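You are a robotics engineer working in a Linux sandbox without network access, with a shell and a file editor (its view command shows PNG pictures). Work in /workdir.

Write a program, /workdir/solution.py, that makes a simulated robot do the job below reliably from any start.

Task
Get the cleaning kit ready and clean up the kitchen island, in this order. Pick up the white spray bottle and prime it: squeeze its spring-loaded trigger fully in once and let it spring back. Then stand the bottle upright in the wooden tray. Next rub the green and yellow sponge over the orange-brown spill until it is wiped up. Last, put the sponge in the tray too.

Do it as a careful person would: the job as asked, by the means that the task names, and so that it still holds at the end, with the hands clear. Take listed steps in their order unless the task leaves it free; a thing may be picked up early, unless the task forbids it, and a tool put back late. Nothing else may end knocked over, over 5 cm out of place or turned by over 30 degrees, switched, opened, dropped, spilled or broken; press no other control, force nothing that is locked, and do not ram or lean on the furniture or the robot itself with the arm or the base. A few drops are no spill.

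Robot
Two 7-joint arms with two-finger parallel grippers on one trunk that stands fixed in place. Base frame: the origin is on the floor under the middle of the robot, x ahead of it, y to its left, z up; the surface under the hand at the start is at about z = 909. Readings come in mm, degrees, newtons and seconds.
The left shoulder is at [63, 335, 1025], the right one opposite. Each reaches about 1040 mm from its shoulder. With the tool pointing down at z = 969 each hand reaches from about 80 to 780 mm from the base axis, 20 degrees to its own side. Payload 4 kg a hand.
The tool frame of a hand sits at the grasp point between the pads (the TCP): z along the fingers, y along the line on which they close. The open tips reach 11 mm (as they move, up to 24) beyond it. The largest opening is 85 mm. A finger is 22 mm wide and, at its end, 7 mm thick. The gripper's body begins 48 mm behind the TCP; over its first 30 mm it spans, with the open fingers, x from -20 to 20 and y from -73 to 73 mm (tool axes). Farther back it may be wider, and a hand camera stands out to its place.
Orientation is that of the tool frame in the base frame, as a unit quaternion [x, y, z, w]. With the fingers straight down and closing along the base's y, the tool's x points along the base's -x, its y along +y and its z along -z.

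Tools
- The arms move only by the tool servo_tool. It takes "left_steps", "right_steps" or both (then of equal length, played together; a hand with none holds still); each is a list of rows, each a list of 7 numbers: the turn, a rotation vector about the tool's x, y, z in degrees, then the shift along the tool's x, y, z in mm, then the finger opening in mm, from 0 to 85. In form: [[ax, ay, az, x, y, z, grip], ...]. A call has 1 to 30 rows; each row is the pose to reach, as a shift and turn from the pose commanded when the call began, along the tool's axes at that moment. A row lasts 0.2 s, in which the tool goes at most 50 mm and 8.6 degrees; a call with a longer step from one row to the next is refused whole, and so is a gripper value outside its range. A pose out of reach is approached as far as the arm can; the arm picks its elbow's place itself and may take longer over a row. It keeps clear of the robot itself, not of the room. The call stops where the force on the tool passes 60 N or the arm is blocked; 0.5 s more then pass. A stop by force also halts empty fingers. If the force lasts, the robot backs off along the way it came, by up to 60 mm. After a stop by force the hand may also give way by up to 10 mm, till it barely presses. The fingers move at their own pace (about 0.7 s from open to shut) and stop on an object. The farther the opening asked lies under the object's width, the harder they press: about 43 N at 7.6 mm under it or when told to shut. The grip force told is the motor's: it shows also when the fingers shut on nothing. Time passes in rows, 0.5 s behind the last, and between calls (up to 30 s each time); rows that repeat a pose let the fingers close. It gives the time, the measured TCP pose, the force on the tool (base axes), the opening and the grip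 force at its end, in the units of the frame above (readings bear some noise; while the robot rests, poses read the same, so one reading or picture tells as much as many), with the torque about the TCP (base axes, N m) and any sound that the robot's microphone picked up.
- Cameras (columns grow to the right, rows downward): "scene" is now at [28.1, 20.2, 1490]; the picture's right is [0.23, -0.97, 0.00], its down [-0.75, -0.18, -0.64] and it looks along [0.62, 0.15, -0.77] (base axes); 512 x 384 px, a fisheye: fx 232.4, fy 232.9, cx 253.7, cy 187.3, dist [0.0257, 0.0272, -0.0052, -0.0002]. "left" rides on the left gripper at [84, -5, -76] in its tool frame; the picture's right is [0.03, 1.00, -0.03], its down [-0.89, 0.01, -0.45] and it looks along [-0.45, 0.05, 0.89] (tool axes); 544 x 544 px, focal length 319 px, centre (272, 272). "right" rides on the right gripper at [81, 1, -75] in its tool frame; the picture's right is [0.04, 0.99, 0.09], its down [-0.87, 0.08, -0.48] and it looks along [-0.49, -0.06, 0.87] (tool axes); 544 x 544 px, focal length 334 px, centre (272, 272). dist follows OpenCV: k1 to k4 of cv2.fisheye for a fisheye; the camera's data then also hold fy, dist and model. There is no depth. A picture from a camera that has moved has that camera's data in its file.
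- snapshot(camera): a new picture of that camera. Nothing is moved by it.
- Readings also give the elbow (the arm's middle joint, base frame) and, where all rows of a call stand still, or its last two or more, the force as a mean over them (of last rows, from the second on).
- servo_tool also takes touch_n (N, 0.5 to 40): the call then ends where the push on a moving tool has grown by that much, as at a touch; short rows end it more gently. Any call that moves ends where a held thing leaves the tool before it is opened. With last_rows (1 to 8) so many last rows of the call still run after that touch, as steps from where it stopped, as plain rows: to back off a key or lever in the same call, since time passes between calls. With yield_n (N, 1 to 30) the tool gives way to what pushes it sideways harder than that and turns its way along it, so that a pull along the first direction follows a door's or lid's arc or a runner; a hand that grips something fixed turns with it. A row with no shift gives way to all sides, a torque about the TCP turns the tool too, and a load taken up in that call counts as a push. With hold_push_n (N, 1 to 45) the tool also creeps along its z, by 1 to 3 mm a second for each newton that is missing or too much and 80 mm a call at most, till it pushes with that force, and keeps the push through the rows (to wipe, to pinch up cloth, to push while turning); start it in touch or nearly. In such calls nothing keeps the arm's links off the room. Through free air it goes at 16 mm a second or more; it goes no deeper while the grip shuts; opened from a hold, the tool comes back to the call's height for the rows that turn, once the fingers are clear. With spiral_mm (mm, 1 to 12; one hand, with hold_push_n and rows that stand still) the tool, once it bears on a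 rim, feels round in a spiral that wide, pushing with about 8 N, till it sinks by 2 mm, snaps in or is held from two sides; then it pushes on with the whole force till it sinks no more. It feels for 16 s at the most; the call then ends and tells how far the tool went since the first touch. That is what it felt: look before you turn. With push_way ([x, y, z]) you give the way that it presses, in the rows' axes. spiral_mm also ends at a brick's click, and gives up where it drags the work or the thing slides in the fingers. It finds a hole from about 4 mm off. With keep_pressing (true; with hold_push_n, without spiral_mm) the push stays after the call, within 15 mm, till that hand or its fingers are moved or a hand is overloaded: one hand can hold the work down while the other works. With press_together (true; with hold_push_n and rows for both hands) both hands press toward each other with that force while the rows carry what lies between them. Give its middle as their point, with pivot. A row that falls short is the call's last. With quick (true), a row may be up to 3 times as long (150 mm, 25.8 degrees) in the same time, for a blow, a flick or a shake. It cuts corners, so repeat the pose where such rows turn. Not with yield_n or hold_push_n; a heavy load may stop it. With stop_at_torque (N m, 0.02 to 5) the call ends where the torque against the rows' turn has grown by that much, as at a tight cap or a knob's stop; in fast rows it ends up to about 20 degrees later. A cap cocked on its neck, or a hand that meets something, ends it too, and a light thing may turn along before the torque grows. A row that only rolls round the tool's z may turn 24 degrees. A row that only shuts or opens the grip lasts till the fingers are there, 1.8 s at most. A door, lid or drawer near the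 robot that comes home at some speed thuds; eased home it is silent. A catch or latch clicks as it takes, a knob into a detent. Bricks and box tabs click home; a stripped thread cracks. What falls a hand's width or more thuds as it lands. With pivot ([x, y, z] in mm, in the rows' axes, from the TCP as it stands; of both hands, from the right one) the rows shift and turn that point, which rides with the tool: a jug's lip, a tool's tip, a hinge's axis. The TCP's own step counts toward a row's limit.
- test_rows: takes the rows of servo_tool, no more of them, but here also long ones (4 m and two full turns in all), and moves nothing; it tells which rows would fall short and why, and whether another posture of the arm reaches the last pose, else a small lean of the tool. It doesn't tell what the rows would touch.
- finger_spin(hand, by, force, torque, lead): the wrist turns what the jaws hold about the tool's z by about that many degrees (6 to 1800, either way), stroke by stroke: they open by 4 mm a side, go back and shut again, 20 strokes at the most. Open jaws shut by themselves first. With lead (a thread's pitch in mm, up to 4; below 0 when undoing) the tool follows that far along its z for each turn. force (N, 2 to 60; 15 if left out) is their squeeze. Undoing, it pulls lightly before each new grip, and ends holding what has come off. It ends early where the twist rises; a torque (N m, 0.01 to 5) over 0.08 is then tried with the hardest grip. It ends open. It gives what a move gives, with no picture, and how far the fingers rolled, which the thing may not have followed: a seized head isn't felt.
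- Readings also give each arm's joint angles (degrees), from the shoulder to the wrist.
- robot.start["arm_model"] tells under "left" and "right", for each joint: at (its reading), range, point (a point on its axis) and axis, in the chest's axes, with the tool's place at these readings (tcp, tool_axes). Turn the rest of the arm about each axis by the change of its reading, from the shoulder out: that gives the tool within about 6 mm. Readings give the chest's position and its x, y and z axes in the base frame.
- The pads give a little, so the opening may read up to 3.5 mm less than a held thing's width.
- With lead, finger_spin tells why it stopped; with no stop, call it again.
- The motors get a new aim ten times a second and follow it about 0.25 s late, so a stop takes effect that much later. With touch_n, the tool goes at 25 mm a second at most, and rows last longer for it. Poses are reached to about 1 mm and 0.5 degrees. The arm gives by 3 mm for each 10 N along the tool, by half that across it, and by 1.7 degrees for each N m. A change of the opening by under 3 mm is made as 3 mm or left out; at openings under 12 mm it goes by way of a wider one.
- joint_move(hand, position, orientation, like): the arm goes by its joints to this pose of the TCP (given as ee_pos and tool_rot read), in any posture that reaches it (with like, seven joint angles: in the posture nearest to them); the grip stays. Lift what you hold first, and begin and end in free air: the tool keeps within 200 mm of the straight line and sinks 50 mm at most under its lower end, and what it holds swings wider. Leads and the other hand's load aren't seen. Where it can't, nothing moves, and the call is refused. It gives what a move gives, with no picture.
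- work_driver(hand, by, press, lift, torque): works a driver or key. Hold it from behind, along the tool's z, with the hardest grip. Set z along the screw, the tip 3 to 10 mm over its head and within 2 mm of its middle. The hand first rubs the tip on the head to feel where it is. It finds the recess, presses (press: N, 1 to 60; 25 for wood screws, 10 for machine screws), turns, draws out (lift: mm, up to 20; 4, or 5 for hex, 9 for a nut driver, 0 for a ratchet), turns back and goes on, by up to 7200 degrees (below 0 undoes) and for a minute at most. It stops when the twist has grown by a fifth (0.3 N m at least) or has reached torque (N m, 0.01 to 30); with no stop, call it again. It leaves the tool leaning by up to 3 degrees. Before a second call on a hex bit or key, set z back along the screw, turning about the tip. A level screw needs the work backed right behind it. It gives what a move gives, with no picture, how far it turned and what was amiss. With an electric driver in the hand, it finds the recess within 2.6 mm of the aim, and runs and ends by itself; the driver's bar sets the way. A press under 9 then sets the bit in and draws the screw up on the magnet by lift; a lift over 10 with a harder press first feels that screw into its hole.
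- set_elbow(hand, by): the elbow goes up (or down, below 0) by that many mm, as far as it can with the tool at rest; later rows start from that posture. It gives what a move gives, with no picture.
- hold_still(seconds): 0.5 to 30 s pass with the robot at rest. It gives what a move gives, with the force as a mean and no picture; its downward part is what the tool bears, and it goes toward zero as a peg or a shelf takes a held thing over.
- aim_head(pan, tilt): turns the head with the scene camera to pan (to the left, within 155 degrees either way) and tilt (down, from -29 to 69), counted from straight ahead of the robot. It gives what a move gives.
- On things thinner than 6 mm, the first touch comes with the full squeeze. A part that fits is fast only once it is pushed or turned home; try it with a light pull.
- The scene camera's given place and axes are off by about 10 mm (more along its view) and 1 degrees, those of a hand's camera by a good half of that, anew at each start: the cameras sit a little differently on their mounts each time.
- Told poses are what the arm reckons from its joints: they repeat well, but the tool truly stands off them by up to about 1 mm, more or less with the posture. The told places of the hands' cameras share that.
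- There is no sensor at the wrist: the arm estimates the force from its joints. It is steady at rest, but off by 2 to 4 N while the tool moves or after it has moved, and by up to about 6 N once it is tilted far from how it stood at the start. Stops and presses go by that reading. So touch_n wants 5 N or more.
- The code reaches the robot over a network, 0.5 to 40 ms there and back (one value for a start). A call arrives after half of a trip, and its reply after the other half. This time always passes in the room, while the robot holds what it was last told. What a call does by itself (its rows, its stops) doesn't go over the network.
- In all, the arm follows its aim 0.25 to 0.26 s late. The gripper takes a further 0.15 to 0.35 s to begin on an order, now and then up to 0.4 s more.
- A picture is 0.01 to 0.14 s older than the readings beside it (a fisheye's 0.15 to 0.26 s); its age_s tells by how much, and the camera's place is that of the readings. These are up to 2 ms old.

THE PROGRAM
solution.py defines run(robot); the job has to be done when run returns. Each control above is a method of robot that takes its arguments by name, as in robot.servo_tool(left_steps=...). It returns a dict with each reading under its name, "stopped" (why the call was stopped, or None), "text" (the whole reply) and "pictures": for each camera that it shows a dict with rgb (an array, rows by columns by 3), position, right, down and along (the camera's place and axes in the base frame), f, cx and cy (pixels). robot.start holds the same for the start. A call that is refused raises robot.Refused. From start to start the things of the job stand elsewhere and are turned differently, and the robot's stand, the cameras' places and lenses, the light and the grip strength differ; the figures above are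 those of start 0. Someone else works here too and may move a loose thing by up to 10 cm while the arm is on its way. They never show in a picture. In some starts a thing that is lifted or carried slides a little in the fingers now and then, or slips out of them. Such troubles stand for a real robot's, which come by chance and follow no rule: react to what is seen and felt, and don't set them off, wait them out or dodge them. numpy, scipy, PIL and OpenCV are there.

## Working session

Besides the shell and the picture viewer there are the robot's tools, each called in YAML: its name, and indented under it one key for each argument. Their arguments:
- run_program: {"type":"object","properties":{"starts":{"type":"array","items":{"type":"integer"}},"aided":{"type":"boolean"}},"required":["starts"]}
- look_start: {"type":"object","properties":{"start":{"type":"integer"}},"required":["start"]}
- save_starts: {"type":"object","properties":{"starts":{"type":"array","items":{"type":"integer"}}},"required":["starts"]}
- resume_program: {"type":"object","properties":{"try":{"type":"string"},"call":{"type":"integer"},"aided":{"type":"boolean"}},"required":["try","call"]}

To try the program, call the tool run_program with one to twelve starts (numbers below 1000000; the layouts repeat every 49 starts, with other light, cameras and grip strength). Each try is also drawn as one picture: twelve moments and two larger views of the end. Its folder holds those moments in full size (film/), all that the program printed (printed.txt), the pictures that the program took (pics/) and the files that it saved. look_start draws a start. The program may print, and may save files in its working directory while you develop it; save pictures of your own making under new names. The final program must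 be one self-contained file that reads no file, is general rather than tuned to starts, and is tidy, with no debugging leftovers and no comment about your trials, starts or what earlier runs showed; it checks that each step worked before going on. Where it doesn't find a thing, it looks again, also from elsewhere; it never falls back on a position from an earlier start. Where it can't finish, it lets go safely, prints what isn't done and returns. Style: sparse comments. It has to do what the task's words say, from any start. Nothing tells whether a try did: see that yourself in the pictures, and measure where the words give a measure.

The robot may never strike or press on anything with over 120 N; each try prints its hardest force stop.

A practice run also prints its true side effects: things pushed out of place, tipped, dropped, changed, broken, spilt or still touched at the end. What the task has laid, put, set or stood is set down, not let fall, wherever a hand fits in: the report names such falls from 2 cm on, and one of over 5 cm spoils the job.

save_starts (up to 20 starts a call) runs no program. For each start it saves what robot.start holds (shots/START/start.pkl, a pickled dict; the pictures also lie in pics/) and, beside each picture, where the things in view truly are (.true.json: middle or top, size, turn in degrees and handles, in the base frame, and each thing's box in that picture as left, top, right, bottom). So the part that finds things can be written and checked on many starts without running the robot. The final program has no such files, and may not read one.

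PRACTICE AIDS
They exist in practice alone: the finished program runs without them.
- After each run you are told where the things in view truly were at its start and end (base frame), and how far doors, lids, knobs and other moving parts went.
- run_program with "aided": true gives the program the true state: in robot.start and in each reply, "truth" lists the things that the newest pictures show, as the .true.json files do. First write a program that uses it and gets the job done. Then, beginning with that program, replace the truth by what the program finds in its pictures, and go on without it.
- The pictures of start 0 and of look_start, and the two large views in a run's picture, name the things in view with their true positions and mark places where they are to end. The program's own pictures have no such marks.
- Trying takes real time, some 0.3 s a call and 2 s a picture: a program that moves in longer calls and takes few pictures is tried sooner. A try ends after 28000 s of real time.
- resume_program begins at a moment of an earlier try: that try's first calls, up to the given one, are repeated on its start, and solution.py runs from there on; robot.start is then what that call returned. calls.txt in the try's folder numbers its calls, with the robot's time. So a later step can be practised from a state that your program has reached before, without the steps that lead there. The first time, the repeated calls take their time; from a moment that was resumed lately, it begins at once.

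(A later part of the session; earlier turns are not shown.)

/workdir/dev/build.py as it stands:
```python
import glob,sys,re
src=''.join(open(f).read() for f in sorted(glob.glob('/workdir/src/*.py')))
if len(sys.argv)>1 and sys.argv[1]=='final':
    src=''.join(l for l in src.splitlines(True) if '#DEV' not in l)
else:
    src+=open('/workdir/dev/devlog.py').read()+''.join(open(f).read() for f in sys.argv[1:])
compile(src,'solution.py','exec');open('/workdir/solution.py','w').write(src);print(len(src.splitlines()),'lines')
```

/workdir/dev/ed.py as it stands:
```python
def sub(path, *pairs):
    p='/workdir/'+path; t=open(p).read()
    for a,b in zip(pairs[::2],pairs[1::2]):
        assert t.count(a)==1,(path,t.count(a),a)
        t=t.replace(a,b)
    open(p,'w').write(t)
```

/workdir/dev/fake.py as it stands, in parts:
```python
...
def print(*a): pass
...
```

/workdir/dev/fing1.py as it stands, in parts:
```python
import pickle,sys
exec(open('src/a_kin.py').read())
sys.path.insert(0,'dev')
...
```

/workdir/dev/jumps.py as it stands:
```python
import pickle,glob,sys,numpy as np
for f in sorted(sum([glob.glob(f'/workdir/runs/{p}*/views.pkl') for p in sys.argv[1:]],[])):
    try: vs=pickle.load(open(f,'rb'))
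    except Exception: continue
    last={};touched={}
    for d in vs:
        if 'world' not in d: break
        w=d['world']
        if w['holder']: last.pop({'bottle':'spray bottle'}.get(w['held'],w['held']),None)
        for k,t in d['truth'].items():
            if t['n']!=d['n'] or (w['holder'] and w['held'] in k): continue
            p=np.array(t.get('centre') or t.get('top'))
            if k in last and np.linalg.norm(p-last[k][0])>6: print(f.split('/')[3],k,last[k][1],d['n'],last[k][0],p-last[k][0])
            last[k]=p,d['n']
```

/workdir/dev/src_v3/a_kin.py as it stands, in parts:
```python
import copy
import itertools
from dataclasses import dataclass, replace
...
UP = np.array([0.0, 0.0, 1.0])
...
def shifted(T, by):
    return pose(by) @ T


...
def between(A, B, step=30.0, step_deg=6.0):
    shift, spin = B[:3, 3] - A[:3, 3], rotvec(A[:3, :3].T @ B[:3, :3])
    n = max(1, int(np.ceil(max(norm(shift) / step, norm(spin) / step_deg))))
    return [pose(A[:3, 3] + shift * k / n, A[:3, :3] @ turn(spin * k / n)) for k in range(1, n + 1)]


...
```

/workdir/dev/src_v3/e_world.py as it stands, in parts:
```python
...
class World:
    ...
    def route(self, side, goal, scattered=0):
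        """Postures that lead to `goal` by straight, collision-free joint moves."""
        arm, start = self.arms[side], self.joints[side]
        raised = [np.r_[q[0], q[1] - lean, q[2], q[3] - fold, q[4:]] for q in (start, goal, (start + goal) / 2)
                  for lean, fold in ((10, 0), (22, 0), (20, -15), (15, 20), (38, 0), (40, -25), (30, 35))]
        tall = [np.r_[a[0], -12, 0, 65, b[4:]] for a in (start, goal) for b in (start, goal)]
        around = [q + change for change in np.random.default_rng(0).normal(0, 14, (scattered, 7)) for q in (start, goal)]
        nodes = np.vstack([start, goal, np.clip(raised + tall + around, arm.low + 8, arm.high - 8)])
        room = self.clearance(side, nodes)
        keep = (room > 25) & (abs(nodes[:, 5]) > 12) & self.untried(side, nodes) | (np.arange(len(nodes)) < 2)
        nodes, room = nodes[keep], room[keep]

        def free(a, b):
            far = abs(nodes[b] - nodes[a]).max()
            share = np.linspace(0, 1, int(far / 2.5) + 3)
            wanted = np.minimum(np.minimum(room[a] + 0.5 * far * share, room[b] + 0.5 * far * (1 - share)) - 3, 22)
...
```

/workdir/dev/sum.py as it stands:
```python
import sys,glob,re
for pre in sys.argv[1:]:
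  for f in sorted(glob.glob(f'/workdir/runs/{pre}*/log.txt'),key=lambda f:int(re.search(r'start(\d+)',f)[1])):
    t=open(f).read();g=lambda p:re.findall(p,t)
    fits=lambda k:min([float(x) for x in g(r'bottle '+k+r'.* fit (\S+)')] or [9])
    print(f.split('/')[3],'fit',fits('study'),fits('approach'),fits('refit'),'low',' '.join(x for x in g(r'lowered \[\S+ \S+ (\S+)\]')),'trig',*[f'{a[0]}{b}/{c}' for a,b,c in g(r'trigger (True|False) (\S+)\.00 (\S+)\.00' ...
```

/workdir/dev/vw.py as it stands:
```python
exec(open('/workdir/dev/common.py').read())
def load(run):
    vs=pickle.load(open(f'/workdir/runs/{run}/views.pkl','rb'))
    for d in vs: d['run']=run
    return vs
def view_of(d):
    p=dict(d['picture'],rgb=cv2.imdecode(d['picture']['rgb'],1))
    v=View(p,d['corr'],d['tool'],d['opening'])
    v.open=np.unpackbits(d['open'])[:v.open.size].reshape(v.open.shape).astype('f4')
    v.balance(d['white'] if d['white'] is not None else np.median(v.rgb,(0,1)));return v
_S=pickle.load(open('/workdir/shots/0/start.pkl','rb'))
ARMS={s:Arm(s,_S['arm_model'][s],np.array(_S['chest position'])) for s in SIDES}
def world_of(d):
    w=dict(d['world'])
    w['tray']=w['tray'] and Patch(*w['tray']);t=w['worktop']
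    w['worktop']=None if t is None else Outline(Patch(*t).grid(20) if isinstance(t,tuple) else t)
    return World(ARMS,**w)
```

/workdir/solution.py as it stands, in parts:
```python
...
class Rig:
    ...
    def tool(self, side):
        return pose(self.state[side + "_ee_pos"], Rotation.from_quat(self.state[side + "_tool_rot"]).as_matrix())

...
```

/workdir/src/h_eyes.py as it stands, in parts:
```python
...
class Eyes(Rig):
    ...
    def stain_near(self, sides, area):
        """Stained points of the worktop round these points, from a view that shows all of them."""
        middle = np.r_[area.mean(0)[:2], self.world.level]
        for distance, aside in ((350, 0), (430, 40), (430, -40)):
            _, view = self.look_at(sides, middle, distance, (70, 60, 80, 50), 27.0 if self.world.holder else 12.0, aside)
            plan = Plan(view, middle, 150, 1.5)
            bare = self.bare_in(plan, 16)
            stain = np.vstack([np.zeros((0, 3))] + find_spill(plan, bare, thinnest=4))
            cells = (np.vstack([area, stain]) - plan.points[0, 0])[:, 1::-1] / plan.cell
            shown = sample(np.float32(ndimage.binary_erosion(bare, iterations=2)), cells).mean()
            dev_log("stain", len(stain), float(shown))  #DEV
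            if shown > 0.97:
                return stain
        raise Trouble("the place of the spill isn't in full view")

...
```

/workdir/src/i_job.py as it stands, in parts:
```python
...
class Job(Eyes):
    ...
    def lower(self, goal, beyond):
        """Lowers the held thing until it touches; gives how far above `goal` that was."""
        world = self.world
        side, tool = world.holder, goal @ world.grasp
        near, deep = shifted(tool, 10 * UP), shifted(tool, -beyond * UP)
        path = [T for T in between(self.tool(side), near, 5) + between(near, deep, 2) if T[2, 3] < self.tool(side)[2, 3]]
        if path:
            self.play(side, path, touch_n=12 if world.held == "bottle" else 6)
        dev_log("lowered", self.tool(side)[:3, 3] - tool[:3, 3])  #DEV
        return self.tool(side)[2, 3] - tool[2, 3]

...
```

run_program:
  starts: [131,132,133,134,135,136,137,138,139,141,142,143]
  aided: true

```text
start 131: the program ran to its end; ended at 228 s after 106 calls; force stops 0; side effects: none; picture: runs/024_start131/film.png
truly, at the start (base frame, mm): spray bottle middle [605.0, 14.0, 1036.0], turned 45.0 degrees; spray bottle trigger middle [579.0, -12.0, 1127.0], turned to -0.0 degrees (shut 0.0, open 20.0); serving tray top [555.0, 438.0, 910.0], turned -126.0 degrees; sponge middle [447.0, -218.0, 918.0]
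truly, at the end (base frame, mm): spray bottle middle [566.0, 359.0, 1045.0], turned 46.0 degrees; spray bottle trigger middle [541.0, 332.0, 1135.0], turned to -0.0 degrees (shut 0.0, open 20.0); serving tray top [555.0, 438.0, 910.0], turned -126.0 degrees; sponge middle [590.0, 522.0, 926.0]
truly, parts that move: spray bottle trigger turns from 0 (shut) to 20 (open) degrees: -0 at the start, -0 to 20 on the way, -0 at the end; middle island unit drawer slides from 0 (shut) to 475 (open) mm: 0 at the start, 0 to 0 on the way, 0 at the end; near island unit drawer slides from 0 (shut) to 475 (open) mm: 0 at the start, 0 to 0 on the way, 0 at the end; far island unit drawer slides from 0 (shut) to 475 (open) mm: 0 at the start, 0 to 0 on the way, 0 at the end
All done.

start 132: the program ran to its end; ended at 208 s after 102 calls; force stops 0; side effects: none; picture: runs/024_start132/film.png
truly, at the start (base frame, mm): spray bottle middle [802.0, -93.0, 1046.0], turned 5.0 degrees; spray bottle trigger middle [766.0, -96.0, 1136.0], turned to -0.0 degrees (shut 0.0, open 20.0); serving tray top [666.0, 221.0, 921.0], turned -143.0 degrees; sponge middle [431.0, -153.0, 927.0]; wooden tray middle [666.0, 221.0, 938.0], turned -143.0 degrees
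truly, at the end (base frame, mm): spray bottle middle [738.0, 224.0, 1056.0], turned 32.0 degrees; spray bottle trigger middle [707.0, 204.0, 1146.0], turned to -0.0 degrees (shut 0.0, open 20.0); serving tray top [666.0, 221.0, 921.0], turned -143.0 degrees; sponge middle [542.0, 189.0, 937.0]
truly, parts that move: spray bottle trigger turns from 0 (shut) to 20 (open) degrees: -0 at the start, -0 to 20 on the way, -0 at the end; middle island unit drawer slides from 0 (shut) to 475 (open) mm: 0 at the start, 0 to 0 on the way, 0 at the end; near island unit drawer slides from 0 (shut) to 475 (open) mm: 0 at the start, 0 to 0 on the way, 0 at the end; far island unit drawer slides from 0 (shut) to 475 (open) mm: 0 at the start, 0 to 0 on the way, 0 at the end
All done.

start 133: the program ran to its end; ended at 233 s after 109 calls; force stops 0; side effects: none; picture: runs/024_start133/film.png
truly, at the start (base frame, mm): spray bottle middle [592.0, -51.0, 1051.0], turned 29.0 degrees; spray bottle trigger middle [560.0, -69.0, 1142.0], turned to -0.0 degrees (shut 0.0, open 20.0); serving tray top [785.0, 275.0, 926.0], turned 136.0 degrees; sponge middle [430.0, -51.0, 933.0]
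truly, at the end (base frame, mm): spray bottle middle [842.0, 176.0, 1061.0], turned -17.0 degrees; spray bottle trigger middle [807.0, 187.0, 1151.0], turned to -0.0 degrees (shut 0.0, open 20.0); serving tray top [785.0, 275.0, 926.0], turned 136.0 degrees; sponge middle [689.0, 322.0, 942.0]
truly, parts that move: spray bottle trigger turns from 0 (shut) to 20 (open) degrees: -0 at the start, -0 to 20 on the way, -0 at the end; far island unit drawer slides from 0 (shut) to 475 (open) mm: 0 at the start, 0 to 0 on the way, 0 at the end
All done.

start 134: the program ran to its end; ended at 288 s after 131 calls; force stops 0; side effects: none; picture: runs/024_start134/film.png
truly, at the start (base frame, mm): spray bottle middle [916.0, 167.0, 1045.0], turned -79.0 degrees; serving tray top [614.0, 563.0, 919.0], turned -180.0 degrees; sponge middle [404.0, -16.0, 926.0]
truly, at the end (base frame, mm): spray bottle middle [710.0, 603.0, 1054.0], turned -178.0 degrees; spray bottle trigger middle [747.0, 604.0, 1144.0], turned to -0.0 degrees (shut 0.0, open 20.0); serving tray top [614.0, 563.0, 919.0], turned -180.0 degrees; sponge middle [529.0, 582.0, 935.0]
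truly, parts that move: middle island unit drawer slides from 0 (shut) to 475 (open) mm: 0 at the start, 0 to 0 on the way, 0 at the end; spray bottle trigger turns from 0 (shut) to 20 (open) degrees: -0 at the start, -0 to 20 on the way, -0 at the end; near island unit drawer slides from 0 (shut) to 475 (open) mm: 0 at the start, 0 to 0 on the way, 0 at the end; far island unit drawer slides from 0 (shut) to 475 (open) mm: 0 at the start, 0 to 0 on the way, 0 at the end
All done.

start 135: the program ran to its end; ended at 280 s after 131 calls; force stops 0; side effects: none; picture: runs/024_start135/film.png
truly, at the start (base frame, mm): spray bottle middle [743.0, -211.0, 1040.0], turned 25.0 degrees; spray bottle trigger middle [710.0, -227.0, 1130.0], turned to -0.0 degrees (shut 0.0, open 20.0); sponge middle [543.0, 3.0, 921.0]; middle island unit drawer middle [480.0, -28.0, 782.0], slid to 0.0 (shut 0.0, open 475.0)
truly, at the end (base frame, mm): spray bottle middle [796.0, 470.0, 1048.0], turned 136.0 degrees; spray bottle trigger middle [822.0, 444.0, 1139.0], turned to -0.0 degrees (shut 0.0, open 20.0); serving tray top [795.0, 378.0, 913.0], turned 80.0 degrees; sponge middle [809.0, 249.0, 930.0]
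truly, parts that move: spray bottle trigger turns from 0 (shut) to 20 (open) degrees: -0 at the start, -0 to 20 on the way, -0 at the end; middle island unit drawer slides from 0 (shut) to 475 (open) mm: 0 at the start, 0 to 0 on the way, 0 at the end; near island unit drawer slides from 0 (shut) to 475 (open) mm: 0 at the start, 0 to 0 on the way, 0 at the end; far island unit drawer slides from 0 (shut) to 475 (open) mm: 0 at the start, 0 to 0 on the way, 0 at the end
All done.

start 136: the program ran to its end; ended at 229 s after 108 calls; force stops 0; side effects: none; picture: runs/024_start136/film.png
truly, at the start (base frame, mm): spray bottle middle [585.0, -192.0, 1049.0], turned -12.0 degrees; spray bottle trigger middle [549.0, -184.0, 1139.0], turned to -0.0 degrees (shut 0.0, open 20.0); serving tray top [724.0, 353.0, 923.0], turned -123.0 degrees; sponge middle [554.0, -28.0, 930.0]
truly, at the end (base frame, mm): spray bottle middle [788.0, 450.0, 1058.0], turned -30.0 degrees; spray bottle trigger middle [756.0, 469.0, 1148.0], turned to -0.0 degrees (shut 0.0, open 20.0); serving tray top [724.0, 353.0, 923.0], turned -123.0 degrees; sponge middle [640.0, 286.0, 939.0]
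truly, parts that move: spray bottle trigger turns from 0 (shut) to 20 (open) degrees: -0 at the start, -0 to 20 on the way, -0 at the end; middle island unit drawer slides from 0 (shut) to 475 (open) mm: 0 at the start, 0 to 0 on the way, 0 at the end; near island unit drawer slides from 0 (shut) to 475 (open) mm: 0 at the start, 0 to 0 on the way, 0 at the end; far island unit drawer slides from 0 (shut) to 475 (open) mm: 0 at the start, 0 to 0 on the way, 0 at the end
All done.

start 137: the program ran to its end; ended at 272 s after 130 calls; force stops 0; side effects: none; picture: runs/024_start137/film.png
truly, at the start (base frame, mm): spray bottle middle [608.0, 163.0, 1046.0], turned 175.0 degrees; serving tray top [512.0, 571.0, 920.0], turned 92.0 degrees; sponge middle [475.0, -36.0, 927.0]
truly, at the end (base frame, mm): spray bottle middle [532.0, 666.0, 1054.0], turned 164.0 degrees; serving tray top [512.0, 571.0, 920.0], turned 92.0 degrees; sponge middle [551.0, 486.0, 936.0]
truly, parts that move: far island unit drawer slides from 0 (shut) to 475 (open) mm: 0 at the start, 0 to 0 on the way, 0 at the end; middle island unit drawer slides from 0 (shut) to 475 (open) mm: 0 at the start, 0 to 0 on the way, 0 at the end; spray bottle trigger turns from 0 (shut) to 20 (open) degrees: -0 at the start, -0 to 20 on the way, -0 at the end; near island unit drawer slides from 0 (shut) to 475 (open) mm: 0 at the start, 0 to 0 on the way, 0 at the end
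All done.

start 138: the program ran to its end; ended at 240 s after 108 calls; force stops 0; side effects: none; picture: runs/024_start138/film.png
truly, at the start (base frame, mm): spray bottle middle [791.0, -196.0, 1040.0], turned -138.0 degrees; spray bottle trigger middle [818.0, -171.0, 1130.0], turned to -0.0 degrees (shut 0.0, open 20.0); serving tray top [492.0, 514.0, 913.0], turned 75.0 degrees; sponge middle [294.0, -121.0, 921.0]; middle island unit drawer middle [477.0, -87.0, 782.0], slid to 0.0 (shut 0.0, open 475.0)
truly, at the end (base frame, mm): spray bottle middle [510.0, 436.0, 1048.0], turned -120.0 degrees; serving tray top [492.0, 514.0, 913.0], turned 75.0 degrees; sponge middle [521.0, 621.0, 929.0]
truly, parts that move: spray bottle trigger turns from 0 (shut) to 20 (open) degrees: -0 at the start, -0 to 20 on the way, -0 at the end; middle island unit drawer slides from 0 (shut) to 475 (open) mm: 0 at the start, 0 to 0 on the way, 0 at the end; near island unit drawer slides from 0 (shut) to 475 (open) mm: 0 at the start, 0 to 0 on the way, 0 at the end; far island unit drawer slides from 0 (shut) to 475 (open) mm: 0 at the start, 0 to 0 on the way, 0 at the end
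All done.

start 139: the program ran to its end; ended at 275 s after 130 calls; force stops 0; side effects: none; picture: runs/024_start139/film.png
truly, at the start (base frame, mm): spray bottle middle [907.0, -82.0, 1050.0], turned 91.0 degrees; serving tray top [667.0, 414.0, 924.0], turned 173.0 degrees; sponge middle [508.0, -200.0, 931.0]
truly, at the end (base frame, mm): spray bottle middle [788.0, 385.0, 1059.0], turned 123.0 degrees; serving tray top [667.0, 414.0, 924.0], turned 173.0 degrees; sponge middle [611.0, 458.0, 940.0]
truly, parts that move: spray bottle trigger turns from 0 (shut) to 20 (open) degrees: -0 at the start, -0 to 20 on the way, -0 at the end; middle island unit drawer slides from 0 (shut) to 475 (open) mm: 0 at the start, 0 to 0 on the way, 0 at the end; near island unit drawer slides from 0 (shut) to 475 (open) mm: 0 at the start, 0 to 0 on the way, 0 at the end; far island unit drawer slides from 0 (shut) to 475 (open) mm: 0 at the start, 0 to 0 on the way, 0 at the end
All done.

start 141: the program ran to its end; ended at 286 s after 133 calls; force stops 0; side effects: none; picture: runs/024_start141/film.png
truly, at the start (base frame, mm): spray bottle middle [895.0, -25.0, 1051.0], turned -89.0 degrees; spray bottle trigger middle [894.0, 12.0, 1141.0], turned to -0.0 degrees (shut 0.0, open 20.0); serving tray top [679.0, 505.0, 925.0], turned 8.0 degrees; sponge middle [590.0, -19.0, 932.0]
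truly, at the end (base frame, mm): spray bottle middle [774.0, 557.0, 1060.0], turned -165.0 degrees; spray bottle trigger middle [809.0, 566.0, 1150.0], turned to -0.0 degrees (shut 0.0, open 20.0); serving tray top [679.0, 505.0, 925.0], turned 8.0 degrees; sponge middle [617.0, 476.0, 941.0]
truly, parts that move: spray bottle trigger turns from 0 (shut) to 20 (open) degrees: -0 at the start, -0 to 20 on the way, -0 at the end; middle island unit drawer slides from 0 (shut) to 475 (open) mm: 0 at the start, 0 to 0 on the way, 0 at the end; near island unit drawer slides from 0 (shut) to 475 (open) mm: 0 at the start, 0 to 0 on the way, 0 at the end; far island unit drawer slides from 0 (shut) to 475 (open) mm: 0 at the start, 0 to 0 on the way, 0 at the end
All done.

start 142: the program ran to its end; ended at 227 s after 105 calls; force stops 0; side effects: none; picture: runs/024_start142/film.png
truly, at the start (base frame, mm): spray bottle middle [836.0, -61.0, 1040.0], turned -42.0 degrees; spray bottle trigger middle [809.0, -36.0, 1130.0], turned to -0.0 degrees (shut 0.0, open 20.0); sponge middle [581.0, -62.0, 921.0]
truly, at the end (base frame, mm): spray bottle middle [830.0, 493.0, 1049.0], turned -2.0 degrees; spray bottle trigger middle [793.0, 494.0, 1139.0], turned to -0.0 degrees (shut 0.0, open 20.0); serving tray top [769.0, 436.0, 914.0], turned -119.0 degrees; sponge middle [755.0, 343.0, 930.0]
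truly, parts that move: spray bottle trigger turns from 0 (shut) to 20 (open) degrees: -0 at the start, -0 to 20 on the way, -0 at the end; middle island unit drawer slides from 0 (shut) to 475 (open) mm: 0 at the start, 0 to 0 on the way, 0 at the end; near island unit drawer slides from 0 (shut) to 475 (open) mm: 0 at the start, 0 to 0 on the way, 0 at the end; far island unit drawer slides from 0 (shut) to 475 (open) mm: 0 at the start, 0 to 0 on the way, 0 at the end
All done.

start 143: the program ran to its end; ended at 228 s after 106 calls; force stops 0; side effects: none; picture: runs/024_start143/film.png
truly, at the start (base frame, mm): spray bottle middle [750.0, -279.0, 1041.0], turned 0.0 degrees; spray bottle trigger middle [713.0, -279.0, 1131.0], turned to -0.0 degrees (shut 0.0, open 20.0); serving tray top [697.0, 318.0, 915.0], turned 116.0 degrees; sponge middle [504.0, -217.0, 922.0]
truly, at the end (base frame, mm): spray bottle middle [651.0, 329.0, 1050.0], turned 47.0 degrees; spray bottle trigger middle [626.0, 302.0, 1140.0], turned to -0.0 degrees (shut 0.0, open 20.0); sponge middle [751.0, 243.0, 931.0]
truly, parts that move: spray bottle trigger turns from 0 (shut) to 20 (open) degrees: -0 at the start, -0 to 20 on the way, -0 at the end; middle island unit drawer slides from 0 (shut) to 475 (open) mm: 0 at the start, 0 to 0 on the way, 0 at the end; near island unit drawer slides from 0 (shut) to 475 (open) mm: 0 at the start, 0 to 0 on the way, 0 at the end; far island unit drawer slides from 0 (shut) to 475 (open) mm: 0 at the start, 0 to 0 on the way, 0 at the end
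All done.
```

```bash
cd /workdir && python3 dev/sum.py 024 | cut -c1-160; python3 dev/jumps.py 024 | grep -v trigger; cut -c1-200 /tmp/f1.txt /tmp/f2.txt | grep -v "OK [234] .* {}"; python3 dev/build.py final; awk 'length>120{print FILENAME": "FNR": "length}' src/*.py; python3 -m pyflakes solution.py 2>&1 | head; python3 - <<'E'
import re,ast
s=open('/workdir/solution.py').read()
t=ast.parse(s)
names=[n.name for n in ast.walk(t) if isinstance(n,(ast.FunctionDef,ast.ClassDef))]+[x.id for n in t.body if isinstance(n,ast.Assign) for tt in n.targets for x in ast.walk(tt) if isinstance(x,ast.Name)]
print([n for n in names if len(re.findall(r'\b'+n+r'\b',s))<2])
E
grep -n "#" solution.py | grep -v -- "----"
```

```text
024_start131 fit 0.84 0.64 0.89 low -0.2 -1.6 trig T20/1 stain 2948:1.00 0:1.00 cal 0.81 1.00 T 0 PRED 0 
024_start132 fit 0.85 0.7 0.79 low 2.1 2.3 trig T18/0 stain 2892:1.00 0:1.00 cal 0.85 0.97 T 0 PRED 0 
024_start133 fit 0.83 0.74 0.83 low 1.3 2.3 trig T21/1 stain 2967:1.00 0:1.00 cal 0.90 0.91 T 0 PRED 0 
024_start134 fit 0.73 0.74 0.81 low 1.8 1.3 -1.5 trig T19/0 stain 3023:1.00 0:0.99 cal 0.93 0.94 T 0 PRED 0 
024_start135 fit 0.86 0.69 0.81 low 0.0 -0.4 -0.8 trig T21/1 stain 3073:1.00 0:1.00 cal 1.00 1.00 T 0 PRED 0 
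024_start136 fit 0.82 0.78 0.83 low 1.9 -0.7 trig T21/0 stain 3143:1.00 0:1.00 cal 0.88 0.90 T 0 PRED 0 
024_start137 fit 0.85 0.73 0.85 low -0.2 -1.1 1.9 trig T20/0 stain 2967:1.00 0:1.00 cal 0.97 0.92 T 0 PRED 0 
024_start138 fit 0.74 0.76 0.79 low 12.6 0.6 trig T20/0 stain 2913:1.00 0:1.00 cal 0.88 0.95 T 0 PRED 0 SLID
024_start139 fit 0.88 0.75 0.86 low 1.2 1.1 -1.8 trig T21/0 stain 3069:1.00 0:1.00 cal 0.98 0.95 T 0 PRED 0 
024_start141 fit 0.78 0.72 0.83 low 0.7 0.7 0.1 trig T19/0 stain 2963:1.00 0:1.00 cal 0.97 0.96 T 0 PRED 0 
024_start142 fit 0.83 0.67 0.82 low -0.5 -1.8 trig T21/0 stain 2843:1.00 0:1.00 cal 0.86 0.97 T 0 PRED 0 
024_start143 fit 0.8 0.81 0.78 low 0.5 0.5 trig T21/0 stain 3253:1.00 0:1.00 cal 0.90 0.98 T 0 PRED 0 
657 14 FAIL 2 (4, 'servo@17') {'no room to lift the bottle': 4, 'no way to take the bottle': 11}
2014 lines
src/e_world.py: 117: 121
src/f_rig.py: 39: 122
src/h_eyes.py: 234: 122
src/h_eyes.py: 271: 121
src/i_job.py: 54: 121
src/i_job.py: 248: 137
src/i_job.py: 307: 122
python3.13: No module named pyflakes
[]
13:NOMINAL_LEVEL = 909.0  # first guess at the worktop's height; the cameras refine it
311:# Its frame: origin under the middle of its foot, z up the neck, the nozzle toward -x.
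718:    grasp: np.ndarray = None  # the holder's tool pose in the held thing's frame
719:    shunned: tuple = ()  # sides and postures that the robot couldn't get to
943:        # With the wrist straight a pose doesn't settle the posture, so the cut keeps away from there.
1785:        if world.grasp[2, 3] > 196:  # up at the collar, wide fingers would wedge between the trigger and the spur
```

```bash
cd /workdir && export OMP_NUM_THREADS=1; python3 dev/fake.py 657 658 1 | head -2; grep -n -B14 -A22 -m1 "no room" /tmp/fake.log | cut -c1-150; awk '$1>=62 && $1<=72' runs/024_start138/log.txt | grep -E "lowered|true-assumed|watch" | cut -c1-150;  grep -E "lowered|SLID" runs/024_start138/log.txt
```

```text
657 14 FAIL 2 (4, 'servo@17') {'no room to lift the bottle': 4, 'no way to take the bottle': 11}
B [1020.8  -58.4  907.4] -20.0 S [ 456.7 -119.   910.3] -81.0 T [791.9 423.  910.3] -55.0 sp [ 622.9 -431.   910.3]
9-8 joint_move left [ 555.   395.6 1270.4] [-4.  2.  0. 75.  6. 68. -6.]
10-STEP take_bottle
11-9 joint_move left [ 197.9  705.4 1293.1] [-70. -10.   0.  80.  -0.  75.   0.]
12-10 joint_move right [ 635.9 -608.9 1226.5] [-27.  10.  -0.  87.  -4.  28.   5.]
13-11 joint_move right [ 803.1 -122.3 1138.9] [ 16.  30.  -0.  94.  -7. -20.   9.]
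14-plan left [-10.   0.  62.] [ 1.   0.  -0.2] [ 19.8  51.6  -7.2  62.7 -26.3 -11.6  30.4]
15-12 joint_move right [ 636.  -608.7 1226.4] [-27.  10.  -0.  87.  -4.  28.   5.]
16-13 joint_move right [ 197.9 -705.1 1293.1] [-70. -10.   0.  80.  -0.  75.   0.]
17-14 joint_move left [ 740.9  565.8 1239.9] [-25.  21.  -4.  71. -13.  32.  15.]
18-15 joint_move left [ 906.8  -16.1 1085.2] [ 20.  52.  -7.  63. -26. -12.  30.]
19-16 servo_tool left [947.8 -31.3 989.3] [ 19.  65. -11.  53. -21. -15.  30.]
20-17 servo_tool left [1011.3  -54.9  972.3] [ 26.  81.  25.  19. -42.   7.  18.]
21-18 servo_tool left [1011.3  -54.9  972.3] [ 26.  81.  25.  19. -42.   7.  18.]
22-STEP handle_bottle
23:TROUBLE no room to lift the bottle
24-STEP recover
25-19 servo_tool left [1011.3  -54.9  972.3] [ 26.  81.  25.  19. -42.   7.  18.]
26-STEP handle_bottle
27-TROUBLE no room to lift the bottle
28-STEP recover
29-20 servo_tool left [1011.3  -54.9  972.3] [ 26.  81.  25.  19. -42.   7.  18.]
30-21 servo_tool left [1011.3  -54.9  970.3] [ 26.  81.  25.  19. -42.   7.  18.]
31-lowered [ 0. -0. -2.]
32-22 servo_tool left [1011.3  -54.9  970.3] [ 26.  81.  25.  19. -42.   7.  18.]
33-23 servo_tool left [947.6 -31.3 987.2] [ 16.  66. -17.  53. -25. -16.  39.]
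34-STEP take_bottle
35-24 joint_move left [ 811.7   29.  1133.2] [ 24.  34.  -0.  84. -26. -13.  24.]
36-plan left [-10.   0.  62.] [ 1.   0.  -0.2] [ 19.5  51.7  -7.7  62.8 -26.4 -12.   30.9]
37-25 joint_move left [ 906.8  -16.1 1083.2] [ 20.  52.  -8.  63. -26. -12.  31.]
38-26 servo_tool left [947.8 -31.3 987.3] [ 18.  65. -12.  53. -21. -15.  30.]
39-27 servo_tool left [1011.3  -54.9  970.3] [ 26.  81.  25.  19. -43.   7.  19.]
40-28 servo_tool left [1011.3  -54.9  970.3] [ 26.  81.  25.  19. -43.   7.  19.]
41-STEP handle_bottle
42-TROUBLE no room to lift the bottle
43-STEP recover
44-29 servo_tool left [1011.3  -54.9  970.3] [ 26.  81.  25.  19. -43.   7.  19.]
45-STEP handle_bottle
 60   129 load true-assumed [-1.0 -3.7 -14.1] yaw 0.42 tilt 0 SLID
 61   133 lowered [0.4 0.3 12.6]
 95   214 lowered [0.7 0.2 0.6]
```

```bash
cd /workdir && sed -n 120,203p src/c_bottle.py; python3 - <<'E'
import sys; sys.path.insert(0,'dev')
from ed import sub
sub('src/a_kin.py','import copy\n','''"""Primes the spray bottle, stands it in the tray, wipes up the spill and lays the sponge in the tray."""

import copy
''')
sub('src/e_world.py','''        around = [q + change for change in np.random.default_rng(0).normal(0, 14, (scattered, 7)) for q in (start, goal)]
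''','''        around = [q + jolt for jolt in np.random.default_rng(0).normal(0, 14, (scattered, 7)) for q in (start, goal)]
''')
sub('src/h_eyes.py','''        middle = np.r_[area.mean(0)[:2], self.world.level]
''','''        middle, raised = np.r_[area.mean(0)[:2], self.world.level], 27.0 if self.world.holder else 12.0
''','''(70, 60, 80, 50), 27.0 if self.world.holder else 12.0, aside)''','''(70, 60, 80, 50), raised, aside)''')
sub('src/i_job.py','''        near, deep = shifted(tool, 10 * UP), shifted(tool, -beyond * UP)
        path = [T for T in between(self.tool(side), near, 5) + between(near, deep, 2) if T[2, 3] < self.tool(side)[2, 3]]
''','''        now, near, deep = self.tool(side), shifted(tool, 10 * UP), shifted(tool, -beyond * UP)
        path = [T for T in between(now, near, 5) + between(near, deep, 2) if T[2, 3] < now[2, 3]]
''')
E
python3 dev/build.py final; awk 'length>120{print FILENAME": "FNR": "length}' solution.py; grep -n -i -E "dev_|truth|open\(|pickle" solution.py
```

```text
    middle = apply(T, BOTTLE_MIDDLE)
    if (middle - view.eye) @ view.T[:3, 2] < 30:
        return T
    sketch = BottleSketch(view, T)
    scale = view.f[0] / norm(middle - view.eye)
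    margin, blur = int(min(within * scale, 300)) + 2, max(1.0, min(within / 10, 4) * scale)
    drawn = cv2.GaussianBlur(sketch.mask(TEAL), (0, 0), blur)
    seen = cv2.GaussianBlur(sketch.window(view.teal, margin), (0, 0), blur)
    energy = cv2.matchTemplate(seen ** 2, np.ones_like(drawn), cv2.TM_CCORR)
    match = cv2.matchTemplate(seen, drawn, cv2.TM_CCORR) / np.sqrt(abs(energy) + (drawn ** 2).sum() + 1)
    if match.max() < 1e-3:
        return T
    target = view.project(middle) + np.array(np.unravel_index(match.argmax(), match.shape)[::-1]) - margin
    ways = np.eye(3)[:2] if level else view.T[:3, :2].T
    moved = middle.copy()
    for _ in range(4):
        J = view.project(moved + ways) - view.project(moved)
        moved += np.linalg.solve(J @ J.T + (0.15 * scale) ** 2 * np.eye(2), J @ (target - view.project(moved))) @ ways
    return shifted(T, moved - middle)


def refine_bottle(views, guess, spread, squeeze=0.0, within=14.0):
    """Pulls the model's edges onto the pictures'. `spread` is the prior: shifts in mm, turns in degrees."""
    middle = apply(guess, BOTTLE_MIDDLE)

    def placed(x):
        return pose(middle + x[:3], turn(x[3:])) @ shifted(guess, -middle)

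    x, prior = np.zeros(6), np.diag(1 / np.square(spread, dtype=float))
    for share in (1, 1, 0.8, 0.7, 0.6, 0.5, 0.4, 0.3, 0.2, 0.15, 0.1, 0.1):
        A, b, support = prior.copy(), -prior @ x, []
        for view in views:
            reach = np.clip(share * within * view.f[0] / norm(middle - view.eye), 2, 35)
            offsets = np.arange(-reach - 0.75, reach + 0.8, 0.5)
            points, normal, teal = BottleSketch(view, placed(x), squeeze).edges()
            if not len(points):
                continue
            at = view.project(apply(placed(x), points))
            line = at[:, None] + offsets[:, None] * normal[:, None]
            colour = np.stack([sample(view.log[..., c], line) for c in range(3)], -1)
            pale = (colour[..., 1] > -0.8) & (np.ptp(colour, axis=-1) < 0.3)
            change = np.tanh(norm(np.diff(colour, axis=1)) * pale[:, :-1] / 0.12)
            strength = np.where(teal[:, None], -np.diff(sample(view.teal, line), axis=1) / 0.2, change)
            strength *= ndimage.minimum_filter1d(sample(view.open, line), 5, axis=1)[:, 1:] > 0.9
            mid = offsets[1:] - 0.25
            best = (strength * np.exp(-0.5 * (mid / reach) ** 2)).argmax(1)
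            peak = np.maximum(strength, 1e-3) ** 2 * (abs(mid - mid[best, None]) < 1.1)
            miss = peak @ mid / peak.sum(1)
            weight = np.clip(strength[np.arange(len(best)), best] * 3 - 0.3, 0, 1) / (1 + (2 * miss / reach) ** 2) ** 2
            support += list(weight > 0.2)
            weight *= np.where(teal, 0.3, 0.15) / reach
            J = np.column_stack([((view.project(apply(placed(x + 0.01 * e), points)) - at) * normal).sum(1) / 0.01
                                 for e in np.eye(6)])
            A, b = A + J.T * weight @ J, b + J.T * weight @ miss
        x = x + np.linalg.solve(A, b)
    likeness = np.mean([BottleSketch(view, placed(x), squeeze).likeness() for view in views])
    return placed(x), np.sqrt(likeness * np.sum(support) / max(len(support), 40))


def search_bottle(view, guesses, within, spread, level=True, tries=4):
    slid = []
    for T in guesses:
        T = slide_bottle(view, slide_bottle(view, T, within, level), 20, level)
        slid.append((BottleSketch(view, T).likeness(), T))
    slid.sort(key=lambda item: -item[0])
    fits = [refine_bottle([view], T, spread) for _, T in slid[:tries]]
    best = max(fits, key=lambda fit: fit[1])[0]
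    fits += [refine_bottle([view], best @ pose(rotation=rot_z(spin)), spread, within=8) for spin in (-6, 0, 6)]
    return max(fits, key=lambda fit: fit[1])


def trigger_angle(view, guess):
    fits = [refine_bottle([view], guess, (4, 4, 4, 2, 2, 2), squeeze, 8) for squeeze in (0.0, TRIGGER_TRAVEL)]
    T = max(fits, key=lambda fit: fit[1])[0]
    return max(np.arange(-2.0, TRIGGER_TRAVEL + 4), key=lambda angle: BottleSketch(view, T, angle).likeness())


def standing_guesses(foot):
    return [pose(foot, rot_z(yaw)) for yaw in np.arange(0.0, 360, 20)]


def lying_guesses(under_middle):
    turns = [rot_z(yaw) @ turn([roll, 0, 0]) for yaw in np.arange(0.0, 360, 12) for roll in (90, -90)]
    return [pose(under_middle + 29 * UP - R @ BOTTLE_MIDDLE, R) for R in turns]
2016 lines
solution.py: 1939: 122
```

```bash
cd /workdir; pkill -f fake.py; grep -n "sponge_relay(world, nearest_hand" src/i_job.py; wc -l solution.py src/*; awk 'length>120' solution.py
```

```text
307:            goal, begin, _ = sponge_relay(world, nearest_hand(world, world.tray.centre if self.wiped else world.spill[0]))
  2016 solution.py
   171 src/a_kin.py
   138 src/b_view.py
   203 src/c_bottle.py
   175 src/d_flat.py
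   163 src/e_world.py
   118 src/f_rig.py
   394 src/g_plan.py
   289 src/h_eyes.py
   387 src/i_job.py
  4054 total
            goal, begin, _ = sponge_relay(world, nearest_hand(world, world.tray.centre if self.wiped else world.spill[0]))
```

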